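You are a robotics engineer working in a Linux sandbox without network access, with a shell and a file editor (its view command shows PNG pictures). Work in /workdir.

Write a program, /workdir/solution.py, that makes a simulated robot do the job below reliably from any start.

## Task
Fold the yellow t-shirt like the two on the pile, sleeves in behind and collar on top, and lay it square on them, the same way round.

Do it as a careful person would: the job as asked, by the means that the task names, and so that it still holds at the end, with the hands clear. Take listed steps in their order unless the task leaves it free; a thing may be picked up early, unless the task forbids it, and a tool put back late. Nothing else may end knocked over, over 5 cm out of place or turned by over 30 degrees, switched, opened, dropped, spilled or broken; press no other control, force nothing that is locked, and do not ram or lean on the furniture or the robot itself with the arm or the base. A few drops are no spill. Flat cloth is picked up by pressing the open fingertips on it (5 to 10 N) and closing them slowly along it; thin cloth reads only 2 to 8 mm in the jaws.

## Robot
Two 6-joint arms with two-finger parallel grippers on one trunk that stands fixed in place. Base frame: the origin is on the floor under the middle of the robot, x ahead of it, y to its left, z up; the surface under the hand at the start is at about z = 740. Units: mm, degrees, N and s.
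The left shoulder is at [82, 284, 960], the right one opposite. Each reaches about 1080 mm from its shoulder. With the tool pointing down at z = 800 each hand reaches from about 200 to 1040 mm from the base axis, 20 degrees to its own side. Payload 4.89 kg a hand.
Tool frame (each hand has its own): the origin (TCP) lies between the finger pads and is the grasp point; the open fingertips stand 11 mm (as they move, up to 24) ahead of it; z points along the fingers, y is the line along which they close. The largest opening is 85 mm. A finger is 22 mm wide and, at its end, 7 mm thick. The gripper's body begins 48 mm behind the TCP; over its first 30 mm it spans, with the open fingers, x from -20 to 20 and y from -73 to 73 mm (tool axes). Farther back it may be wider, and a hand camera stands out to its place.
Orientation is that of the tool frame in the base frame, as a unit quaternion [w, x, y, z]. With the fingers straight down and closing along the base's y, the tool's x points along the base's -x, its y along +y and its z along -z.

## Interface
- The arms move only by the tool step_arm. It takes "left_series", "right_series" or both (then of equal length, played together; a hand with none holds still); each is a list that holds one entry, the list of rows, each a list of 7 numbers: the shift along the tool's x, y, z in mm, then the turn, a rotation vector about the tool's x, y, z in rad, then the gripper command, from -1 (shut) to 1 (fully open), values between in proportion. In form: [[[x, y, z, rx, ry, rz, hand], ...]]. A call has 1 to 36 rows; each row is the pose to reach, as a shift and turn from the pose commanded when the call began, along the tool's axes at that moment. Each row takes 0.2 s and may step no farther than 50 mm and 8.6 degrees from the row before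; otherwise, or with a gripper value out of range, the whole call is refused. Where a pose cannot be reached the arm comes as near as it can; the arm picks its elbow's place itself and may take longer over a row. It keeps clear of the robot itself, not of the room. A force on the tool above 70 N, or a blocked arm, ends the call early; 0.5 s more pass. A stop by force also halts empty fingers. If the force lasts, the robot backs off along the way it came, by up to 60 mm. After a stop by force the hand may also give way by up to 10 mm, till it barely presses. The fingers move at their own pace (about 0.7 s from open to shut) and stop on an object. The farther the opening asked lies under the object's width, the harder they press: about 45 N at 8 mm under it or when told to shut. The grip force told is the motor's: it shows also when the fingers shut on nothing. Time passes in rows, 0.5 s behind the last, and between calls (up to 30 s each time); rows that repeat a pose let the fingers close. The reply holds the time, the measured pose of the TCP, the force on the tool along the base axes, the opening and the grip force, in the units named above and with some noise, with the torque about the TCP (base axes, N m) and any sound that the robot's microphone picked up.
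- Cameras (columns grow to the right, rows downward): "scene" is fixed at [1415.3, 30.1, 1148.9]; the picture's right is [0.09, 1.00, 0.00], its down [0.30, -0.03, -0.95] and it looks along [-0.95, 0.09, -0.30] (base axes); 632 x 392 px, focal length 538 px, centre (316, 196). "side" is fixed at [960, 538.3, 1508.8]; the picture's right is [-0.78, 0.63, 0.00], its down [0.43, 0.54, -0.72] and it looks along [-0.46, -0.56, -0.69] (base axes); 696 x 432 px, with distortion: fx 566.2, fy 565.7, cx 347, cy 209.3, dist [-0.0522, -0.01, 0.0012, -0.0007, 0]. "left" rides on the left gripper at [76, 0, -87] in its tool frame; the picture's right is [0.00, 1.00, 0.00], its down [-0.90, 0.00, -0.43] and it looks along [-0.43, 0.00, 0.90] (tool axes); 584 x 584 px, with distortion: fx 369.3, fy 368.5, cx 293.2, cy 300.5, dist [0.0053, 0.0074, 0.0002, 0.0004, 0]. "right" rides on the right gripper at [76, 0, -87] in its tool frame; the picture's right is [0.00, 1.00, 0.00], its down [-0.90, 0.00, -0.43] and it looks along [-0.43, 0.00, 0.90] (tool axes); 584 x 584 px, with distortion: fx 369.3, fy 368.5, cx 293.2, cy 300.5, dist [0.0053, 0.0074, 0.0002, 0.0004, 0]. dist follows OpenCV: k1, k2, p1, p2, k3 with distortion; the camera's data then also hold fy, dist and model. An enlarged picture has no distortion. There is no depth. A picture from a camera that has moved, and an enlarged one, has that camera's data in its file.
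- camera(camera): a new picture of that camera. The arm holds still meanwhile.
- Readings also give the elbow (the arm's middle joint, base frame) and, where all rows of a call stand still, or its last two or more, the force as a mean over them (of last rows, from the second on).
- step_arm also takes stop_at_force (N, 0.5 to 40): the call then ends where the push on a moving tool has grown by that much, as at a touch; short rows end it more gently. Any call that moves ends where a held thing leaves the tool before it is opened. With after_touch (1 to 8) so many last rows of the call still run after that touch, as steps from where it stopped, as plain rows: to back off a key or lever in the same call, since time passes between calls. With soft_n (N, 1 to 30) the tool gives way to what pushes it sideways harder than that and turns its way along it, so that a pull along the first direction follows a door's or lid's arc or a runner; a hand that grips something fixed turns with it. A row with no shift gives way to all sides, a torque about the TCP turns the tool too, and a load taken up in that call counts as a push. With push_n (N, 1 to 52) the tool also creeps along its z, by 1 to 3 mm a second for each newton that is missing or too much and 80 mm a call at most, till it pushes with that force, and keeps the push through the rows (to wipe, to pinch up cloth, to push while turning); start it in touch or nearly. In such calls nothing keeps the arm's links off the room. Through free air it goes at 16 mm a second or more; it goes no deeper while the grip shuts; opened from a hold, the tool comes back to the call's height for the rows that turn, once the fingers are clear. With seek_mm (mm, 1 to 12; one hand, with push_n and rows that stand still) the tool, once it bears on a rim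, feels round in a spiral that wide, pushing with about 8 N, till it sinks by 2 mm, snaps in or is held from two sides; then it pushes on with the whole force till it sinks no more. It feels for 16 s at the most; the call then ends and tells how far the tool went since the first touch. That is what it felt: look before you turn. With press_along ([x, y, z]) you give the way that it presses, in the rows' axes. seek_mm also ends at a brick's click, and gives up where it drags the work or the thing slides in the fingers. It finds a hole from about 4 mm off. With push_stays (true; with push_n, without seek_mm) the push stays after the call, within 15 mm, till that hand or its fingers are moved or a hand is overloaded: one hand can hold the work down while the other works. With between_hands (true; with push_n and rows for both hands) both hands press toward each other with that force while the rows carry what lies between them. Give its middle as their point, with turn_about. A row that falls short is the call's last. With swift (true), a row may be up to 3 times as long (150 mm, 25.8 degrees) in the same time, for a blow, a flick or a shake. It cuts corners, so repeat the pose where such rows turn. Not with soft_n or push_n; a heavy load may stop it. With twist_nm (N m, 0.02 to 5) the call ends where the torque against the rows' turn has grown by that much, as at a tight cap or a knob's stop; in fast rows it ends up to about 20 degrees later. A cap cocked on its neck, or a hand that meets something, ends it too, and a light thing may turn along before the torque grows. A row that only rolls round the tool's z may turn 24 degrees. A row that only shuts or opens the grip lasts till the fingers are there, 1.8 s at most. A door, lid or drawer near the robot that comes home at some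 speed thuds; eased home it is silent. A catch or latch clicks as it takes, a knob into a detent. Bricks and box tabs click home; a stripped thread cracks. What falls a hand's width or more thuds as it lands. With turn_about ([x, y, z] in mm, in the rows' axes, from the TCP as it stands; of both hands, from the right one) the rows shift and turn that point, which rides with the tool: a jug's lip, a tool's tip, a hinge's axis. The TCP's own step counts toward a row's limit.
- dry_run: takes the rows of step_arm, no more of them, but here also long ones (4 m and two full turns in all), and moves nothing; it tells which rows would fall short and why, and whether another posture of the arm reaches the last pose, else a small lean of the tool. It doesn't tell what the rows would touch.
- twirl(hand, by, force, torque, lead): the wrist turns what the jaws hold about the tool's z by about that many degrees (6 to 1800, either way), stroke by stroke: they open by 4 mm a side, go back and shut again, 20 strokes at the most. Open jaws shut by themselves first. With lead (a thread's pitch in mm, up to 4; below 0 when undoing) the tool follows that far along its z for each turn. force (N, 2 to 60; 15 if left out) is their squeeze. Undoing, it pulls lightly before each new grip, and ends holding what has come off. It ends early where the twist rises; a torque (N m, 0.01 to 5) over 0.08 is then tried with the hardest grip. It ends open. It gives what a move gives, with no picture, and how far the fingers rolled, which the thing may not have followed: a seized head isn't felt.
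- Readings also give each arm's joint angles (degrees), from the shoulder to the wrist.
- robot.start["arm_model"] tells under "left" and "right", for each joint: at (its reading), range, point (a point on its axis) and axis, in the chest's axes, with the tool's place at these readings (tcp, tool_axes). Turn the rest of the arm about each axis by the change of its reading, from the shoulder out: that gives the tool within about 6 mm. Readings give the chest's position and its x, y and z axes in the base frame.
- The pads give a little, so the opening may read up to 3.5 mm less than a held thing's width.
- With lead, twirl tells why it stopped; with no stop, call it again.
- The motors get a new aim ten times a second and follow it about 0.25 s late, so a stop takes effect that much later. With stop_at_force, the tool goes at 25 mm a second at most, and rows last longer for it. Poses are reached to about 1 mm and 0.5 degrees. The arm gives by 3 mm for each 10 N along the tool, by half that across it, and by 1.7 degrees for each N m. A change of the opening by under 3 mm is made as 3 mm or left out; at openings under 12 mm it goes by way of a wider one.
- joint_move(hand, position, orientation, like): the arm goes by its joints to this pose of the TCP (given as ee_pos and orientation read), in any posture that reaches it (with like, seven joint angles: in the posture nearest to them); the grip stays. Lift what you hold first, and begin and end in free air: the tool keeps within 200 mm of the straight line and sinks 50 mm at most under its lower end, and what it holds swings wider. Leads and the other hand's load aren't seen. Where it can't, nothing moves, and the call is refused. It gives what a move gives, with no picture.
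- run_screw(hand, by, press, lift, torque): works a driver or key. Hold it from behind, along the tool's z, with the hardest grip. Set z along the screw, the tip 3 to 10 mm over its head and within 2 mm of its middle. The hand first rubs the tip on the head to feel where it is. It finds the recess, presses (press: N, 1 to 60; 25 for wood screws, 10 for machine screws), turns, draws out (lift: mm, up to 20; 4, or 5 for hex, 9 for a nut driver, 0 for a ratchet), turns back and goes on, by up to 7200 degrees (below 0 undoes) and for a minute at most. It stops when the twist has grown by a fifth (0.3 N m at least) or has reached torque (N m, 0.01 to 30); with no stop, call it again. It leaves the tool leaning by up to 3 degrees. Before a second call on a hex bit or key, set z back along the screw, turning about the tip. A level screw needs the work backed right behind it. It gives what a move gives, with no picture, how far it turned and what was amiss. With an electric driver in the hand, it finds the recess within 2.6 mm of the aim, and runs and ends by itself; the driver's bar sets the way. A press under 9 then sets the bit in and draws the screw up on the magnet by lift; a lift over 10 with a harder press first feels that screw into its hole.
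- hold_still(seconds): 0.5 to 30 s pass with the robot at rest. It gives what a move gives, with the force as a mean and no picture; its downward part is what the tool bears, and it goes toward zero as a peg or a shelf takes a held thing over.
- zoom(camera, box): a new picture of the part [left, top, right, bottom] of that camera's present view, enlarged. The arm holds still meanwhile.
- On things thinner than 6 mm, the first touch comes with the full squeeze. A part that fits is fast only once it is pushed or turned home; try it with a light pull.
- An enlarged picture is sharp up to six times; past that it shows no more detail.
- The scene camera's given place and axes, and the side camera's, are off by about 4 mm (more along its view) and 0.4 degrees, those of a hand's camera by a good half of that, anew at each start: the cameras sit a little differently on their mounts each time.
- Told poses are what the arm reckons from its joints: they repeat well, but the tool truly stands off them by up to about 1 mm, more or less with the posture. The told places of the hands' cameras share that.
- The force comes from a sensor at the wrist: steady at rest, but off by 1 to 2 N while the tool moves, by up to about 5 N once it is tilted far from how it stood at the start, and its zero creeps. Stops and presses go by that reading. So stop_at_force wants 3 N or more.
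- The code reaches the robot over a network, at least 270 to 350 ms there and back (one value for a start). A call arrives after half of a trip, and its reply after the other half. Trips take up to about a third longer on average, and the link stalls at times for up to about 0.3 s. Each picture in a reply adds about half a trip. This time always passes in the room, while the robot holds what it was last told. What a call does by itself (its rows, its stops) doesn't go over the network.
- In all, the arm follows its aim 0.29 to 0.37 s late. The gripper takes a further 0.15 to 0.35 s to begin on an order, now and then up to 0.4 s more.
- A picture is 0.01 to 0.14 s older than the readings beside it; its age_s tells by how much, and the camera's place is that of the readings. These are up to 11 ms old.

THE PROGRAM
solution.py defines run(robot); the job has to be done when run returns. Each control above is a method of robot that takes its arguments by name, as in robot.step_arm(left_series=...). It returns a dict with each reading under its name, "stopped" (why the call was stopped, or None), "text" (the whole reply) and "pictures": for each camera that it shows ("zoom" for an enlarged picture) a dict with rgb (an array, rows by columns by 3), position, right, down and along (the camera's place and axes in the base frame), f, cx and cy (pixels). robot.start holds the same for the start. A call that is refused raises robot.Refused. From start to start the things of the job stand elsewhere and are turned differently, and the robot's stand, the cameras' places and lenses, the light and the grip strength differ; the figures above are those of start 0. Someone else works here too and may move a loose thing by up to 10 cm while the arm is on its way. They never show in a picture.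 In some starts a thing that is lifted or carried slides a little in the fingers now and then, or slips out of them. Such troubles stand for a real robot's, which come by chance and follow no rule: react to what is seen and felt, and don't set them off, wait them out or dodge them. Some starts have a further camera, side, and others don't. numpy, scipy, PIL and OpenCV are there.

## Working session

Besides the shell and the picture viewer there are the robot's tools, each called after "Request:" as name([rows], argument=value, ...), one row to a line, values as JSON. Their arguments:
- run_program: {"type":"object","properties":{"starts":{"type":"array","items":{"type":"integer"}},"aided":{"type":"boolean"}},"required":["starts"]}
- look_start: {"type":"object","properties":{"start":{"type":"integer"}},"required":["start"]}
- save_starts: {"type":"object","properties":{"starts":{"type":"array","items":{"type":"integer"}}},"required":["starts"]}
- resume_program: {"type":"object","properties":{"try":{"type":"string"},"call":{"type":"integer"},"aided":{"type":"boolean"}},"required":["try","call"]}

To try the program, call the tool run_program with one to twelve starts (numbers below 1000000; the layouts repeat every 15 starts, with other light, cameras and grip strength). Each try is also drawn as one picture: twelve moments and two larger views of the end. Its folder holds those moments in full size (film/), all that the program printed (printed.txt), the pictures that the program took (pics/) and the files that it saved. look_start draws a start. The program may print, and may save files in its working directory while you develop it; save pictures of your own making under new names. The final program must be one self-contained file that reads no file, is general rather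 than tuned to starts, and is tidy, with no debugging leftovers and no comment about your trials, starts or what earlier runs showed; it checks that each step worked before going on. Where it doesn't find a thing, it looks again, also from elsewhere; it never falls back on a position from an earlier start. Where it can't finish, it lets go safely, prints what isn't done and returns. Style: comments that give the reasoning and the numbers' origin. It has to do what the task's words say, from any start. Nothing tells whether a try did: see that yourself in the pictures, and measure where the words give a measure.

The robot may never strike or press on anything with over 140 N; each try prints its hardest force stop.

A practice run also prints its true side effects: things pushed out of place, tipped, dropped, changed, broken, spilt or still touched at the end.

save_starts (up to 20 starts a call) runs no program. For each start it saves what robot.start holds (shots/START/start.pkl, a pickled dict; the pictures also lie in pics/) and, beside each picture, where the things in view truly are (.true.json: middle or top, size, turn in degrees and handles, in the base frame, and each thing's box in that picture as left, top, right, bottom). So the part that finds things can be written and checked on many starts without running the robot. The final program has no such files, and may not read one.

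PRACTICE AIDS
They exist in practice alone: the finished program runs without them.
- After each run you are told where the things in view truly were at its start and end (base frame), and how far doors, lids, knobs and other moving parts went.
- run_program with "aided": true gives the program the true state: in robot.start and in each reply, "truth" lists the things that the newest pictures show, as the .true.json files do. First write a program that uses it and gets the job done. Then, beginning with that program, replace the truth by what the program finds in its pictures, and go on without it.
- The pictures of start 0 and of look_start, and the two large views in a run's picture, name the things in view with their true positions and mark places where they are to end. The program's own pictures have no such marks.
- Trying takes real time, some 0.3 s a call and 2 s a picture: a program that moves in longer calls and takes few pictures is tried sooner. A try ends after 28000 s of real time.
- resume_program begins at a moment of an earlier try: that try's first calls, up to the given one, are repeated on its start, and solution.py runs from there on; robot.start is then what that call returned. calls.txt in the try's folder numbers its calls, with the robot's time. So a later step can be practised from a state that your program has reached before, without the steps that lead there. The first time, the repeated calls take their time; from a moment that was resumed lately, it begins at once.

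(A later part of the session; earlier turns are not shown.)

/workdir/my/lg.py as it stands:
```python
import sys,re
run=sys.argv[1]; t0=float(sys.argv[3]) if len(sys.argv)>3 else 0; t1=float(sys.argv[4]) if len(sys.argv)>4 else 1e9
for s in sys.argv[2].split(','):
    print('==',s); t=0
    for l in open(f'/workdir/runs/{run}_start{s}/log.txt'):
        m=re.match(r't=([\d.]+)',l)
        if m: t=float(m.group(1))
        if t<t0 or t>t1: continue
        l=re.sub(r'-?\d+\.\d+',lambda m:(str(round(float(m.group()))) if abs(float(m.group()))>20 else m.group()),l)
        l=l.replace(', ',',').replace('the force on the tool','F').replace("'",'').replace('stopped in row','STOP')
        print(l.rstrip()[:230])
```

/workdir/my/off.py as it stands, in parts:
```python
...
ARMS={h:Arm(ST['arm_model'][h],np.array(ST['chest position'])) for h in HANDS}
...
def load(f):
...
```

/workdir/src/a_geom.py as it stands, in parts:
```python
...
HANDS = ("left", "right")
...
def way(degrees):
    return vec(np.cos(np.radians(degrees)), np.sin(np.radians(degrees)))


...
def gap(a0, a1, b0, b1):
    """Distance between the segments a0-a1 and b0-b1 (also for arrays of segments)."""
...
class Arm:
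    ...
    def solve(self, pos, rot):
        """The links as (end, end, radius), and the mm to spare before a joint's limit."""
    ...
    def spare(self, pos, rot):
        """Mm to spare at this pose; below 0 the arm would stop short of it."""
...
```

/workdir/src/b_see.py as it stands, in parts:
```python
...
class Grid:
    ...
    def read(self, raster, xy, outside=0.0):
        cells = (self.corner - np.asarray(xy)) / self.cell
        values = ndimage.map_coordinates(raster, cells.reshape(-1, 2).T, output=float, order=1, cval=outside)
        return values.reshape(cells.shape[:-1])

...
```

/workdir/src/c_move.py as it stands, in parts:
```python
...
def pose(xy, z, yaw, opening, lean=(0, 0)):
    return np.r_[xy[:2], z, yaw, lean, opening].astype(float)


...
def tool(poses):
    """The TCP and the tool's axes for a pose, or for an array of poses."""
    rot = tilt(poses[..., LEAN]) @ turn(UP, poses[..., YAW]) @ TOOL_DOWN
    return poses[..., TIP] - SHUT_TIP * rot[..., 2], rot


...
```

View /workdir/my/v2.png

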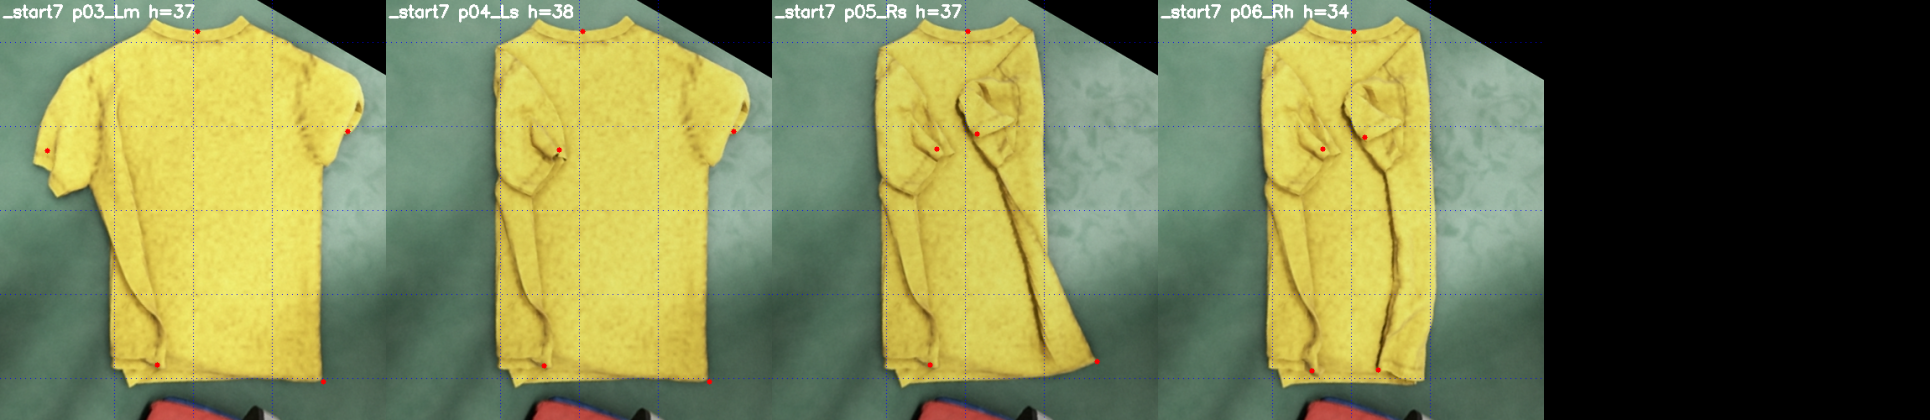

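View /workdir/my/v.png

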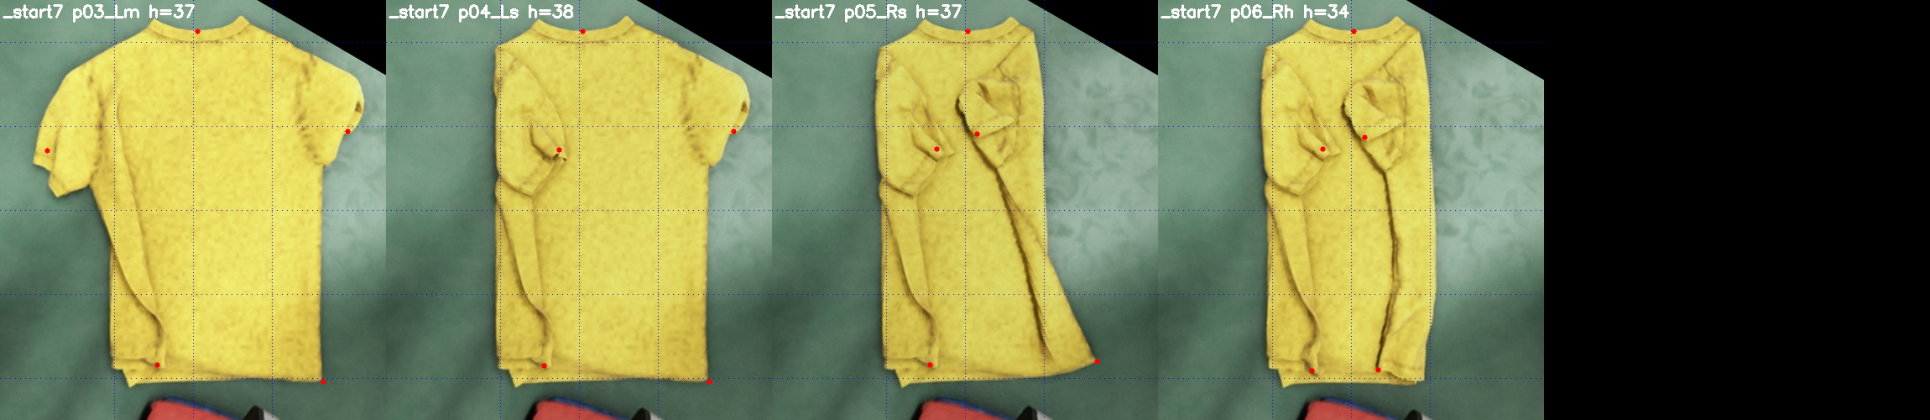

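```bash
cd /workdir; python3 my/lg.py 007 4 40 125 | cut -c1-200 | head -50; python3 my/lg.py 007 10 40 200 | cut -c1-200 | head -50; python3 - <<'E'
import pickle
s=pickle.load(open('shots/0/start.pkl','rb')); m=s['arm_model']['left']; print(m)
E
```

```text
== 4
t=50 #27 real=115 | l24 [706,-124,764] F=[0.3,-0.6,4.5] w=4.4 | r24 [815,-308,766] F=[-1.9,-0.5,8.4] w=5.2
t=54 #28 real=153 | l14 [660,-325,1104] F=[0.1,1.5,0.2] w=4.4 | r14 [663,-549,1107] F=[0.4,0.5,-0.1] w=5.2
t=60 #29 real=157 | l9 [663,-227,1108] F=[0.0,-0.7,0.4] w=4.4 | r9 [663,-654,1107] F=[0.2,1.2,-0.4] w=4.7 STOP 9 (left hand): F changed by as much as was asked; the c
t=65 #30 real=114 | l22 [263,-232,891] F=[0.1,-0.2,-0.6] w=32 | r22 [263,-650,891] F=[0.4,-0.3,-0.1] w=32
t=69 #31 real=10 | l11 [261,-72,1141] F=[-0.2,-0.2,-0.3] w=32 | r11 [263,-650,891] F=[0.4,-0.1,0.0] w=32
t=73 #32 real=3 | r12 [495,-440,1256] F=[-0.2,-0.1,0.0] w=85
pic p09_o #34 {own_corners: [[511,-333,747],[476,-609,747],[270,-660,749],[257,-216,747]],neck: [352,-455,746],top_z: 774,lies_open: 0.64}
flat? 1.3 312 96 271 0.0
lay 8.2 [740,-180] 30 (0,0)
t=82 #35 real=43 | l24 [503,-350,766] F=[-0.4,-0.7,5.7] w=3.1 | r24 [476,-601,766] F=[-8.8,9.0,49] w=3.1
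t=85 #36 real=42 | l12 [274,-302,1187] F=[-0.3,0.0,-1.3] w=2.9 | r12 [403,-522,1187] F=[-0.1,0.4,-0.2] w=2.9
t=87 #37 real=23 | l3 [266,-286,1187] F=[1.1,-2.2,-1.4] w=2.9 | r3 [411,-537,1187] F=[-0.8,2.1,-0.2] w=2.9 STOP 3 (right hand): F changed by as much as was asked; the
t=94 #38 real=57 | l23 [683,-47,893] F=[0.0,-0.3,-0.6] w=32 | r23 [830,-296,895] F=[0.9,-0.3,0.0] w=32
t=96 #39 real=10 | l9 [398,32,1143] F=[0.0,-0.1,-0.6] w=32 | r9 [829,-296,896] F=[0.1,-0.4,-0.5] w=32
t=100 #40 real=3 | r15 [615,-283,1258] F=[0.7,-0.5,-0.4] w=85
pic p10_o #42 {own_corners: [[673,-69,689],[819,-287,752],[589,-465,747],[383,-205,647]],neck: [406,-381,743],top_z: 767,lies_open: 0.87}
t=104 #43 real=2 | r5 [593,-148,1079] F=[0.7,-0.3,-0.5] w=85
pic p11_o #45 {own_corners: [[673,-69,689],[819,-287,752],[589,-465,747],[383,-205,647]],neck: [406,-381,743],top_z: 767,lies_open: 0.87}
t=108 #46 real=3 | r6 [592,-420,1081] F=[-0.3,-0.2,0.4] w=85
pic p12_o #48 {own_corners: [[673,-69,689],[819,-287,752],[589,-465,747],[383,-205,647]],neck: [406,-381,743],top_z: 767,lies_open: 0.87}
lay 12.0 [280,-440] 180 (0,-180)
t=115 #49 real=5 | l21 [378,-234,865] F=[-0.2,-0.2,-0.3] w=66 | r21 [800,-297,878] F=[0.1,-0.1,0.5] w=66
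put down an arm fell short
t=117 #50 real=2 | l8 [378,-219,882] F=[-0.2,-0.5,-0.6] w=66 | r8 [799,-298,879] F=[0.0,0.1,-0.2] w=66
put down an arm fell short
t=118 #51 real=1 | l8 [378,-217,883] F=[0.3,-0.6,-0.4] w=66 | r8 [799,-298,878] F=[0.0,0.1,-0.1] w=66
put down an arm fell short
t=119 #52 real=1 | l8 [378,-217,883] F=[0.1,-0.7,-0.4] w=66 | r8 [799,-298,878] F=[0.2,-0.1,-0.1] w=66
put down an arm fell short
t=120 #53 real=2 | l8 [378,-217,883] F=[0.0,-0.6,-0.4] w=66 | r8 [799,-298,879] F=[0.0,-0.2,-0.1] w=66
put down an arm fell short
t=121 #54 real=2 | l8 [378,-217,883] F=[0.0,-0.5,-0.3] w=66 | r8 [799,-298,878] F=[0.3,0.1,0.0] w=66
put down an arm fell short
t=123 #55 real=2 | l8 [378,-217,883] F=[-0.1,-0.6,-0.5] w=66 | r8 [799,-298,878] F=[0.2,0.3,0.0] w=66
put down an arm fell short
t=124 #56 real=1 | l8 [378,-217,883] F=[-0.3,-0.3,-0.5] w=66 | r8 [799,-298,878] F=[-0.1,0.2,0.1] w=66
put down an arm fell short
Traceback (most recent call last):
  File "solution.py",line 1067,in run
    cloth,hem=job.open_out(); F=hem.frame; E=hem.width/2; o=92
              ~~~~~~~~~~~~^^
  File "solution.py",line 803,in open_out
    raise GiveUp("the shirt could not be laid out flat")
<run_path>.GiveUp: the shirt could not be laid out flat

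== 10
t=54 #27 real=234 | l18 [666,94,765] F=[1.3,1.4,3.9] w=4.4 | r18 [755,-68,766] F=[-0.9,0.2,8.8] w=6.0
t=58 #28 real=104 | l15 [615,97,1109] F=[-0.7,0.4,-1.8] w=4.4 | r15 [733,-44,1108] F=[-0.1,0.5,0.1] w=4.8
t=64 #29 real=84 | l11 [536,191,1109] F=[0.6,-0.8,-2.0] w=4.4 | r11 [812,-138,1108] F=[-0.7,0.9,-0.4] w=4.8
t=66 #30 real=18 | l5 [531,197,1110] F=[0.8,-1.3,-1.6] w=4.0 | r5 [817,-144,1108] F=[-1.5,1.1,0.1] w=4.8 STOP 2 (right hand): F changed by as much as was asked; the
put down a pose is out of reach
t=68 #31 real=29 | l2 [531,197,1109] F=[-0.7,1.1,-1.1] w=50
t=75 #32 real=102 | r28 [480,-480,905] F=[-0.4,-0.3,-0.7] w=45
t=78 #33 real=6 | r12 [532,-260,1258] F=[0.0,-1.0,0.2] w=85
pic p09_o #35 {own_corners: [[523,-95,742],[459,-229,756],[485,-480,741],[387,-61,748]],neck: [503,-244,784],top_z: 805,lies_open: 0.31}
t=82 #36 real=3 | r5 [475,-128,1081] F=[0.1,-0.4,0.2] w=85
pic p10_o #38 {own_corners: [[523,-95,742],[459,-229,756],[485,-480,741],[387,-61,748]],neck: [503,-244,784],top_z: 805,lies_open: 0.31}
t=87 #39 real=4 | r6 [474,-400,1080] F=[0.7,0.6,0.5] w=85
pic p11_o #41 {own_corners: [[523,-95,742],[459,-229,756],[485,-480,741],[387,-61,748]],neck: [503,-244,784],top_z: 805,lies_open: 0.31}
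lay 12.4 [380,-220] 220 (0,0)
t=106 #42 real=127 | l23 [389,-83,765] F=[0.7,0.2,5.1] w=3.6 | r23 [475,-481,764] F=[-1.5,0.8,6.4] w=6.0
t=111 #43 real=66 | l16 [546,179,1108] F=[0.0,0.4,-1.2] w=3.6 | r16 [802,-129,1107] F=[-0.1,-0.4,-0.3] w=6.0
t=114 #44 real=29 | l2 [536,191,1108] F=[-0.2,0.1,-2.0] w=3.6 | r2 [813,-139,1107] F=[-0.5,0.4,-0.1] w=6.0
t=116 #45 real=30 | l5 [524,206,1108] F=[1.3,-1.5,-1.5] w=3.6 | r5 [824,-153,1106] F=[-1.8,1.4,0.3] w=6.0 STOP 3 (right hand): F changed by as much as was asked; the
put down a pose is out of reach
t=118 #46 real=31 | l2 [524,206,1108] F=[-0.6,0.0,-1.4] w=50
t=125 #47 real=76 | r28 [481,-482,905] F=[-0.6,-0.2,-0.2] w=45
t=128 #48 real=4 | r12 [531,-260,1256] F=[0.0,-0.8,-0.6] w=85
pic p12_o #50 {own_corners: [[426,-63,745],[516,-231,742],[487,-480,741],[401,-36,755]],neck: [531,-252,759],top_z: 785,lies_open: 0.31}
t=132 #51 real=2 | r5 [466,-119,1081] F=[-0.7,-1.3,0.4] w=85
pic p13_o #53 {own_corners: [[426,-63,745],[516,-231,742],[487,-480,741],[401,-36,755]],neck: [531,-252,759],top_z: 785,lies_open: 0.31}
t=136 #54 real=3 | r6 [466,-393,1080] F=[-0.4,0.3,1.0] w=85
pic p14_o #56 {own_corners: [[426,-63,745],[516,-231,742],[487,-480,741],[401,-36,755]],neck: [531,-252,759],top_z: 785,lies_open: 0.31}
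lay 12.4 [380,-220] 220 (0,0)
t=153 #57 real=368 | l30 [513,-242,770] F=[-0.2,-1.3,15.2] w=8.4 | r30 [477,-475,764] F=[-0.8,-0.3,6.9] w=4.8
t=158 #58 real=218 | l21 [598,118,1108] F=[1.1,-1.5,-1.6] w=7.6 | r21 [751,-63,1109] F=[-1.7,2.8,-1.0] w=4.8
t=159 #59 real=59 | l9 [595,122,1109] F=[1.8,-2.4,-1.7] w=7.6 | r9 [754,-65,1109] F=[-1.6,2.6,0.6] w=4.8 STOP 2 (left hand): F changed by as much as was asked; the c
t=163 #60 real=90 | l20 [322,-115,810] F=[0.4,-1.9,-1.8] w=7.6 | r20 [474,-299,808] F=[-1.4,1.3,-0.4] w=4.8 STOP 15 (left hand): the arm was blocked (arm near the other arm); the commanded
put down STOP 15 (left hand): the arm was blocked (arm near the other arm); the commanded pose is now the measured one
t=167 #61 real=77 | l17 [322,-113,810] F=[-0.3,1.1,-2.3] w=6.8 | r17 [483,-292,1101] F=[-0.6,-0.4,0.0] w=0.0 STOP 15 (right hand): the held thing left the tool; the commanded pose is now th
Traceback (most recent call last):
  File "solution.py",line 800,in open_out
    self.lay_by_ends(cloth)
    ~~~~~~~~~~~~~~~~^^^^^^^
  File "solution.py",line 834,in lay_by_ends
    if self.lay_out(pair,400,330,[180,0]):
       ~~~~~~~~~~~~^^^^^^^^^^^^^^^^^^^^^^^^^^
  File "solution.py",line 928,in lay_out
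    hands.move(self.lay_way(end,heading,span,length,yaws),stride=42)
    ~~~~~~~~~~^^^^^^^^^^^^^^^^^^^^^^^^^^^^^^^^^^^^^^^^^^^^^^^^^^^^^^^^^^^
  File "solution.py",line 593,in move
    raise Mishap(self.read["stopped"] or "an arm fell short")
<run_path>.Mishap: STOP 15 (left hand): the arm was blocked (arm near the other arm); the commanded pose is now the measured one

During handling of the above exception,another exception occurred:
{'at': [-9.07, 9.71, 0.0, 88.91, 98.64, 89.99, -9.08], 'range': [[-170.0, 170.0], [-95.0, 112.0], [0.0, 0.0], [2.0, 164.0], [-66.0, 273.0], [-170.0, 170.0], [-175.0, 175.0]], 'point': [[60.0, 420.0, 0.0], [81.8, 283.7, 0.0], [81.8, 283.7, 0.0], [131.9, 424.4, 418.9], [514.6, 485.5, 360.2], [534.7, 360.1, 360.2], [633.4, 375.9, 260.2]], 'axis': [[0.0, 0.0, -1.0], [-0.1577, 0.9875, 0.0], [0.0, 0.0, 0.0], [-0.1577, 0.9875, 0.0], [0.1577, -0.9875, 0.0], [0.9875, 0.1577, 0.0003], [-0.0004, 0.0001, 1.0]], 'slides': [False, False, False, False, False, False, False], 'tcp': [633.5, 375.9, 118.1], 'tool_axes': [[-1.0, 0.0002, -0.0004], [0.0002, 1.0, -0.0001], [0.0004, -0.0001, -1.0]]}
```

```bash
cd /workdir; cat my/e4.py; ls runs/006_start0; python3 - <<'E'
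import pickle,glob
for f in glob.glob('/workdir/runs/006_start0/*.pkl'):
    d=pickle.load(open(f,'rb')); print(f,len(d))
    seen=set()
    for x in d:
        t=[y for y in x if isinstance(y,str)] if not isinstance(x,dict) else [x.get('text')]
        t=max(t,key=len); import re
        k=re.sub(r'-?[\d.]+','#',t)[:150]
        if k not in seen: seen.add(k); print(t[:420].replace('\n',' | '))
E
```

```text
def rows_for(b,h,poses,w):
    p0,R0=b.cmd[h]
    return [[[*map(float,R0.T@(p-p0)),*map(float,Rot.from_matrix(R0.T@R).as_rotvec()),float(w/42.5-1)] for p,R in poses]]
def run(robot):
    b=Bot(robot); sid=start_id(robot); rng=np.random.default_rng(sid); out=[]
    b.go(left=[(A(520,330,1000),down(0),40)],right=[(A(520,-420,1000),down(0),40)])
    t0=time.time()
    for k in range(260):
        try:
            if sid in(0,2,5):
                h='right'; phi=np.radians(rng.uniform(-60,75)); z=rng.choice([765,765,850,1000,1170]); yaw=rng.uniform(-130,130)
                td=rng.uniform(0,2*np.pi); ta=rng.uniform(0,40)
                R=Rot.from_rotvec(np.radians(ta)*A(np.cos(td),np.sin(td),0)).as_matrix()@down(yaw)
                poses=[(A(60+r*np.cos(phi),-420+r*np.sin(phi),z),R) for r in np.arange(480,55,-12.5)]
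                r=robot.dry_run(right_series=rows_for(b,h,poses,40)); out.append(({'right':poses},r['text']))
            else:
                c=A(rng.uniform(330,750),rng.uniform(-400,100),rng.choice([765,850,1100])); ang=np.radians(rng.uniform(-90,90)); e=A(np.sin(ang),np.cos(ang),0)
                ps={}
                for h,sg in(('left',1),('right',-1)):
                    td=rng.uniform(0,2*np.pi); ta=rng.uniform(0,25)
                    R=Rot.from_rotvec(np.radians(ta)*A(np.cos(td),np.sin(td),0)).as_matrix()@down(rng.uniform(-100,100))
                    ps[h]=[(c+sg*e*d/2,R) for d in np.arange(480,55,-12.5)]
                r=robot.dry_run(**{h+'_series':rows_for(b,h,ps[h],40) for h in HANDS}); out.append((ps,r['text']))
        except robot.Refused as ex: log('refused',ex)
        if time.time()-t0>200: break
    pickle.dump(out,open('dry.pkl','wb'))
calls.txt
dry.pkl
film
film.png
log.txt
pics
printed.txt
solution.py
/workdir/runs/006_start0/dry.pkl 183
right hand would fall short: row 20, 21, 22, 23, 24, 25, 26, 27, 28, 29, 30, 31, 32, 33, 34 (row 20: the arm would meet the robot's body; short by 9.0 mm and 0.0 degrees; no clear posture reaches the last pose from here)
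right hand would fall short: row 12, 13, 14, 15, 16, 17, 18, 19, 20, 21, 22, 23, 24, 25, 26, 27, 28, 29, 30, 31, 32, 33, 34 (row 12: the arm would meet the robot's body; short by 12.0 mm and 0.0 degrees; no clear posture reaches the last pose from here)
right hand would fall short: row 1, 2, 3, 4, 5, 6, 9, 10, 11, 12, 13, 14, 15, 16, 17, 18, 19, 20, 21, 22, 23, 24, 25, 26, 27, 28, 29, 30, 31, 32, 33, 34 (row 1: joint 6 at its end (1 is at the shoulder); short by 11.0 mm and 3.0 degrees; no clear posture reaches the last pose from here)
right hand would fall short: row 22, 23, 24, 25, 26, 27, 28, 29, 30, 31, 32, 33, 34 (row 22: the arm would meet the robot's body; short by 13.0 mm and 0.0 degrees; no clear posture reaches the last pose from here)
right hand would fall short: row 29, 30, 31, 32, 33, 34 (row 29: the arm would meet the robot's body; short by 6.0 mm and 0.0 degrees; no clear posture reaches the last pose from here)
right hand would fall short: row 30, 31, 32, 33, 34 (row 30: the arm would meet the robot's body; short by 7.0 mm and 0.0 degrees; no clear posture reaches the last pose from here)
right hand would fall short: row 1, 2, 3, 4, 5, 6, 7, 8, 9, 10, 11, 12, 13, 14, 15, 16, 17, 18, 19, 20, 21, 22, 23, 24, 25, 26, 27, 28, 29, 30, 31, 32, 33, 34 (row 1: the arm would meet the robot's body; short by 22.0 mm and 2.0 degrees; no clear posture reaches the last pose from here)
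right hand would fall short: row 25, 26, 27, 28, 29, 30, 31, 32, 33, 34 (row 25: the arm would meet the robot's body; short by 3.0 mm and 0.0 degrees; no clear posture reaches the last pose from here)
right hand would fall short: row 15, 16, 17, 18, 19, 20, 21, 22, 23, 24, 25, 26, 27, 28, 29, 30, 31, 32, 33, 34 (row 15: the arm would meet the robot's body; short by 14.0 mm and 0.0 degrees; no clear posture reaches the last pose from here)
right hand would fall short: row 17, 18, 19, 20, 21, 22, 23, 24, 25, 26, 27, 28, 29, 30, 31, 32, 33, 34 (row 17: the arm would meet the robot's body; short by 6.0 mm and 0.0 degrees; no clear posture reaches the last pose from here)
right hand would fall short: row 19, 20, 21, 22, 23, 24, 25, 26, 27, 28, 29, 30, 31, 32, 33, 34 (row 19: the arm would meet the robot's body; short by 11.0 mm and 0.0 degrees; no clear posture reaches the last pose from here)
every row is in reach
right hand would fall short: row 10, 11, 12, 13, 14, 15, 16, 17, 18, 19, 20, 21, 22, 23, 24, 25, 26, 27, 28, 29, 30, 31, 32, 33, 34 (row 10: the arm would meet the robot's body; short by 7.0 mm and 0.0 degrees; no clear posture reaches the last pose from here)
right hand would fall short: row 26, 27, 28, 29, 30, 31, 32, 33, 34 (row 26: the arm would meet the robot's body; short by 4.0 mm and 0.0 degrees; no clear posture reaches the last pose from here)
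right hand would fall short: row 23, 24, 25, 26, 27, 28, 29, 30, 31, 32, 33, 34 (row 23: the arm would meet the robot's body; short by 4.0 mm and 0.0 degrees; no clear posture reaches the last pose from here)
right hand would fall short: row 19, 20, 21, 22, 23, 24, 25, 26, 27, 28, 29, 30, 31, 32, 33, 34 (row 19: the arm can't take that pose from this posture; short by 5.0 mm and 0.0 degrees; no clear posture reaches the last pose from here)
right hand would fall short: row 21, 22, 23, 24, 25, 26, 27, 28, 29, 30, 31, 32, 33, 34 (row 21: joint 6 at its end (1 is at the shoulder); short by 14.0 mm and 0.0 degrees; no clear posture reaches the last pose from here)
right hand would fall short: row 31, 32, 33, 34 (row 31: the arm can't take that pose from this posture; short by 7.0 mm and 0.0 degrees; no clear posture reaches the last pose from here; it does with the tool turned by [-14.0, -4.0, 2.0] degrees about the base axes)
right hand would fall short: row 18, 19, 20, 21, 22, 23, 24, 25, 26, 27, 28, 29, 30, 31, 32, 33, 34 (row 18: the arm would meet the robot's body; short by 13.0 mm and 0.0 degrees; no clear posture reaches the last pose from here)
right hand would fall short: row 24, 25, 26, 27, 28, 29, 30, 31, 32, 33, 34 (row 24: the arm would meet the robot's body; short by 5.0 mm and 0.0 degrees; no clear posture reaches the last pose from here; it does with the tool turned by [-28.0, 11.0, -2.0] degrees about the base axes)
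right hand would fall short: row 13, 14, 15, 16, 17, 18, 19, 20, 21, 22, 23, 24, 25, 26, 27, 28, 29, 30, 31, 32, 33, 34 (row 13: the arm would meet the robot's body; short by 8.0 mm and 0.0 degrees; no clear posture reaches the last pose from here)
right hand would fall short: row 30, 31, 32, 33, 34 (row 30: the arm can't take that pose from this posture; short by 4.0 mm and 0.0 degrees; no clear posture reaches the last pose from here; it does with the tool turned by [-15.0, -2.0, 1.0] degrees about the base axes)
right hand would fall short: row 21, 22, 23, 24, 25, 26, 27, 28, 29, 30, 31, 32, 33, 34 (row 21: the arm would meet the robot's body; short by 12.0 mm and 0.0 degrees; no clear posture reaches the last pose from here)
right hand would fall short: row 34 (row 34: the arm can't take that pose from this posture; short by 15.0 mm and 0.0 degrees; no clear posture reaches the last pose from here; it does with the tool turned by [-9.0, -12.0, 3.0] degrees about the base axes)
right hand would fall short: row 21, 22, 23, 24, 25, 26, 27, 28, 29, 30, 31, 32, 33, 34 (row 21: the arm can't take that pose from this posture; short by 6.0 mm and 0.0 degrees; no clear posture reaches the last pose from here)
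right hand would fall short: row 27, 28, 29, 30, 31, 32, 33, 34 (row 27: the arm would meet the robot's body; short by 12.0 mm and 0.0 degrees; no clear posture reaches the last pose from here)
right hand would fall short: row 6, 7, 8, 9, 10, 11, 12, 13, 14, 15, 16, 17, 18, 19, 20, 21, 22, 23, 24, 25, 26, 27, 28, 29, 30, 31, 32, 33, 34 (row 6: the arm would meet the robot's body; short by 5.0 mm and 0.0 degrees; no clear posture reaches the last pose from here)
right hand would fall short: row 8, 9, 10, 11, 12, 13, 14, 15, 16, 17, 18, 19, 20, 21, 22, 23, 24, 25, 26, 27, 28, 29, 30, 31, 32, 33, 34 (row 8: the arm would meet the robot's body; short by 8.0 mm and 0.0 degrees; no clear posture reaches the last pose from here)
right hand would fall short: row 28, 29, 30, 31, 32, 33, 34 (row 28: the arm would meet the robot's body; short by 12.0 mm and 0.0 degrees; no clear posture reaches the last pose from here)
right hand would fall short: row 9, 10, 11, 12, 13, 14, 15, 16, 17, 18, 19, 20, 21, 22, 23, 24, 25, 26, 27, 28, 29, 30, 31, 32, 33, 34 (row 9: the arm would meet the robot's body; short by 3.0 mm and 0.0 degrees; no clear posture reaches the last pose from here)
right hand would fall short: row 16, 17, 18, 19, 20, 21, 22, 23, 24, 25, 26, 27, 28, 29, 30, 31, 32, 33, 34 (row 16: the arm would meet the robot's body; short by 3.0 mm and 0.0 degrees; no clear posture reaches the last pose from here)
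right hand would fall short: row 28, 29, 30, 31, 32, 33, 34 (row 28: joint 6 at its end (1 is at the shoulder); short by 14.0 mm and 0.0 degrees; no clear posture reaches the last pose from here; it does with the tool turned by [1.0, 15.0, -3.0] degrees about the base axes)
right hand would fall short: row 4, 5, 6, 7, 8, 9, 10, 11, 12, 13, 14, 15, 16, 17, 18, 19, 20, 21, 22, 23, 24, 25, 26, 27, 28, 29, 30, 31, 32, 33, 34 (row 4: the arm would meet the robot's body; short by 5.0 mm and 0.0 degrees; no clear posture reaches the last pose from here)
right hand would fall short: row 20, 21, 22, 23, 24, 25, 26, 27, 28, 29, 30, 31, 32, 33, 34 (row 20: joint 6 at its end (1 is at the shoulder); short by 6.0 mm and 0.0 degrees; no clear posture reaches the last pose from here)
right hand would fall short: row 14, 15, 16, 17, 18, 19, 20, 21, 22, 23, 24, 25, 26, 27, 28, 29, 30, 31, 32, 33, 34 (row 14: the arm would meet the robot's body; short by 5.0 mm and 0.0 degrees; no clear posture reaches the last pose from here)
right hand would fall short: row 32, 33, 34 (row 32: the arm can't take that pose from this posture; short by 3.0 mm and 0.0 degrees; no clear posture reaches the last pose from here; it does with the tool turned by [-4.0, 14.0, 5.0] degrees about the base axes)
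right hand would fall short: row 5, 6, 7, 8, 9, 10, 11, 12, 13, 14, 15, 16, 17, 18, 19, 20, 21, 22, 23, 24, 25, 26, 27, 28, 29, 30, 31, 32, 33, 34 (row 5: the arm would meet the robot's body; short by 8.0 mm and 0.0 degrees; no clear posture reaches the last pose from here)
right hand would fall short: row 19, 20, 21, 22, 23, 24, 25, 26, 27, 28, 29, 30, 31, 32, 33, 34 (row 19: joint 6 at its end (1 is at the shoulder); short by 8.0 mm and 0.0 degrees; no clear posture reaches the last pose from here)
right hand would fall short: row 33, 34 (row 33: the arm would meet the robot's body; short by 5.0 mm and 0.0 degrees; no clear posture reaches the last pose from here; it does with the tool turned by [-14.0, -5.0, 4.0] degrees about the base axes)
right hand would fall short: row 1, 2, 3, 4, 5, 6, 7, 8, 9, 10, 11, 12, 13, 14, 15, 16, 17, 18, 19, 20, 21, 22, 23, 24, 25, 26, 27, 28, 29, 30, 31, 32, 33, 34 (row 1: joint 6 at its end (1 is at the shoulder); short by 28.0 mm and 7.0 degrees; no clear posture reaches the last pose from here)
right hand would fall short: row 31, 32, 33, 34 (row 31: the arm would meet the robot's body; short by 9.0 mm and 0.0 degrees; no clear posture reaches the last pose from here)
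right hand would fall short: row 18, 19, 20, 21, 22, 23, 24, 25, 26, 27, 28, 29, 30, 31, 32, 33, 34 (row 18: joint 6 at its end (1 is at the shoulder); short by 6.0 mm and 0.0 degrees; no clear posture reaches the last pose from here)
right hand would fall short: row 32, 33, 34 (row 32: the arm would meet the robot's body; short by 8.0 mm and 0.0 degrees; another posture of the arm reaches the last pose)
right hand would fall short: row 24, 25, 26, 27, 28, 29, 30, 31, 32, 33, 34 (row 24: the arm can't take that pose from this posture; short by 6.0 mm and 0.0 degrees; no clear posture reaches the last pose from here; it does with the tool turned by [12.0, -6.0, 7.0] degrees about the base axes)
right hand would fall short: row 11, 12, 13, 14, 15, 16, 17, 18, 19, 20, 21, 22, 23, 24, 25, 26, 27, 28, 29, 30, 31, 32, 33, 34 (row 11: the arm would meet the robot's body; short by 3.0 mm and 0.0 degrees; no clear posture reaches the last pose from here)
right hand would fall short: row 14, 15, 16, 17, 18, 19, 20, 21, 22, 23, 24, 25, 26, 27, 28, 29, 30, 31, 32, 33, 34 (row 14: joint 6 at its end (1 is at the shoulder); short by 9.0 mm and 0.0 degrees; no clear posture reaches the last pose from here)
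right hand would fall short: row 33, 34 (row 33: the arm can't take that pose from this posture; short by 8.0 mm and 0.0 degrees; no clear posture reaches the last pose from here; it does with the tool turned by [-2.0, 15.0, 1.0] degrees about the base axes)
right hand would fall short: row 32, 33, 34 (row 32: the arm would meet the robot's body; short by 9.0 mm and 0.0 degrees; no clear posture reaches the last pose from here)
right hand would fall short: row 27, 28, 29, 30, 31, 32, 33, 34 (row 27: the arm can't take that pose from this posture; short by 9.0 mm and 0.0 degrees; no clear posture reaches the last pose from here; it does with the tool turned by [-15.0, 26.0, -4.0] degrees about the base axes)
right hand would fall short: row 28, 29, 30, 31, 32, 33, 34 (row 28: the arm can't take that pose from this posture; short by 5.0 mm and 0.0 degrees; no clear posture reaches the last pose from here; it does with the tool turned by [-10.0, -28.0, -2.0] degrees about the base axes)
right hand would fall short: row 33 (row 33: the arm would meet the robot's body; short by 5.0 mm and 0.0 degrees; another posture of the arm reaches the last pose)
```

```bash
cd /workdir; cat > my/t6.py <<'E'
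exec(open('/workdir/my/off.py').read())
import re,collections
rec=[];ok=[];why=collections.Counter()
def pairs(L,R): return {(a,b):float(gap(L[a][0],L[a][1],R[b][0],R[b][1])-L[a][2]-R[b][2]) for a in L for b in R}
for s in(10,11):
    for ps,t in pickle.load(open(f'runs/006_start{s}/dry.pkl','rb')):
        m=re.findall(r'\(row (\d+): ([^;]*);',t)
        k=min([int(a) for a,b in m],default=36); w=[b for a,b in m if int(a)==k]; why[tuple(w)]+=1
        def P(i): return pairs(*(ARMS[h].solve(*ps[h][i])[0] for h in HANDS))
        sp=lambda i:min(ARMS[h].spare(*ps[h][i]) for h in HANDS)
        for i in range(min(k-1,len(ps['left']))):
            if sp(i)>0: ok.append(P(i))
        if 1<k<36 and sp(k-1)>5:
            p=P(k-1); a=sorted(p,key=p.get)[:2]; rec.append((round(p[a[0]]),a[0],a[1],round(p[a[1]]),w[0][:40]))
print(why); rec.sort(reverse=True); print(len(rec),[r[0] for r in rec])
for r in rec[:22]: print(r)
E
python3 my/t6.py
```

```text
Counter({(): 156, ('the arm would meet the other arm',): 66, ('joint 3 at its end (1 is at the shoulder)',): 54, ("the arm would meet the robot's body",): 29, ('the arm would meet the other arm', 'the arm would meet the other arm'): 11, ('joint 3 at its end (1 is at the shoulder)', "the arm would meet the robot's body"): 2, ('the arm would meet the other arm', 'joint 3 at its end (1 is at the shoulder)'): 1, ('joint 3 at its end (1 is at the shoulder)', 'the arm would meet the other arm'): 1})
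53 [2, -5, -16, -19, -19, -20, -23, -27, -31, -31, -32, -33, -34, -35, -36, -36, -37, -37, -38, -38, -39, -39, -39, -40, -40, -40, -40, -41, -41, -41, -41, -41, -42, -42, -42, -42, -42, -42, -43, -44, -44, -44, -44, -44, -45, -46, -47, -49, -49, -50, -51, -54, -63]
(2, ('fore', 'wrist'), ('bend', 'wrist'), 2, 'the arm would meet the other arm')
(-5, ('flange', 'wrist'), ('wrist', 'wrist'), -3, 'the arm would meet the other arm')
(-16, ('wrist', 'flange'), ('camera', 'gripper'), -15, 'the arm would meet the other arm')
(-19, ('flange', 'wrist'), ('wrist', 'wrist'), -17, 'the arm would meet the other arm')
(-19, ('flange', 'wrist'), ('wrist', 'wrist'), -17, 'the arm would meet the other arm')
(-20, ('flange', 'wrist'), ('flange', 'bend'), -17, 'the arm would meet the other arm')
(-23, ('flange', 'wrist'), ('wrist', 'wrist'), -21, 'the arm would meet the other arm')
(-27, ('flange', 'wrist'), ('wrist', 'wrist'), -25, 'the arm would meet the other arm')
(-31, ('flange', 'wrist'), ('wrist', 'wrist'), -29, 'the arm would meet the other arm')
(-31, ('flange', 'wrist'), ('wrist', 'wrist'), -29, 'the arm would meet the other arm')
(-32, ('flange', 'wrist'), ('wrist', 'wrist'), -30, 'the arm would meet the other arm')
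(-33, ('flange', 'camera'), ('flange', 'wrist'), -33, 'the arm would meet the other arm')
(-34, ('wrist', 'flange'), ('wrist', 'wrist'), -32, 'the arm would meet the other arm')
(-35, ('flange', 'wrist'), ('wrist', 'wrist'), -33, 'the arm would meet the other arm')
(-36, ('wrist', 'flange'), ('wrist', 'wrist'), -34, 'the arm would meet the other arm')
(-36, ('flange', 'flange'), ('wrist', 'flange'), -34, 'the arm would meet the other arm')
(-37, ('flange', 'wrist'), ('wrist', 'wrist'), -35, 'the arm would meet the other arm')
(-37, ('flange', 'flange'), ('flange', 'wrist'), -35, 'the arm would meet the other arm')
(-38, ('wrist', 'flange'), ('wrist', 'wrist'), -36, 'the arm would meet the other arm')
(-38, ('flange', 'flange'), ('flange', 'wrist'), -36, 'the arm would meet the other arm')
(-39, ('flange', 'wrist'), ('wrist', 'wrist'), -37, 'the arm would meet the other arm')
(-39, ('flange', 'wrist'), ('wrist', 'wrist'), -37, 'the arm would meet the other arm')
```

```bash
cd /workdir; cat > my/t7.py <<'E'
exec(open('/workdir/my/off.py').read()); exec(open('/workdir/src/c_move.py').read())
def pairs(L,R): 
    p={(a,b):round(float(gap(L[a][0],L[a][1],R[b][0],R[b][1])-L[a][2]-R[b][2])) for a in L for b in R}; return sorted(p.items(),key=lambda kv:kv[1])[:3]
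def lk(h,ee,yaw,lean):
    p=pose(ee,ee[2],yaw,0,lean); pos,rot=tool(p); return ARMS[h].solve(np.array(ee,float),rot)[0]
print(pairs(lk('left',(322,-115,810),-50,28*way(40)),lk('right',(474,-299,808),130,28*way(40))))
for yaw in(-90,-45,0,45):
  for y2 in (-90,): print(yaw,pairs(lk('left',(378,-217,883),yaw,(0,0)),lk('right',(800,-297,878),y2,(0,0))))
E
python3 my/t7.py; grep -c . runs/007_start4/calls.txt; sed -n 49,51p runs/007_start4/calls.txt; ls runs/007_start4/film
```

```text
[(('flange', 'upper'), 37), (('wrist', 'upper'), 39), (('flange', 'wrist'), 54)]
-90 [(('flange', 'upper'), 23), (('wrist', 'upper'), 25), (('bend', 'upper'), 53)]
-45 [(('flange', 'upper'), 23), (('wrist', 'upper'), 25), (('bend', 'upper'), 53)]
0 [(('flange', 'upper'), 23), (('wrist', 'upper'), 25), (('bend', 'upper'), 53)]
45 [(('flange', 'upper'), 23), (('wrist', 'upper'), 25), (('bend', 'upper'), 53)]
56
49 114.9 s step_arm
50 116.9 s step_arm
51 118.0 s step_arm
00_0s.png
01_12s.png
02_18s.png
03_31s.png
04_50s.png
05_59s.png
06_73s.png
07_82s.png
08_93s.png
09_108s.png
10_115s.png
11_124s.png
```

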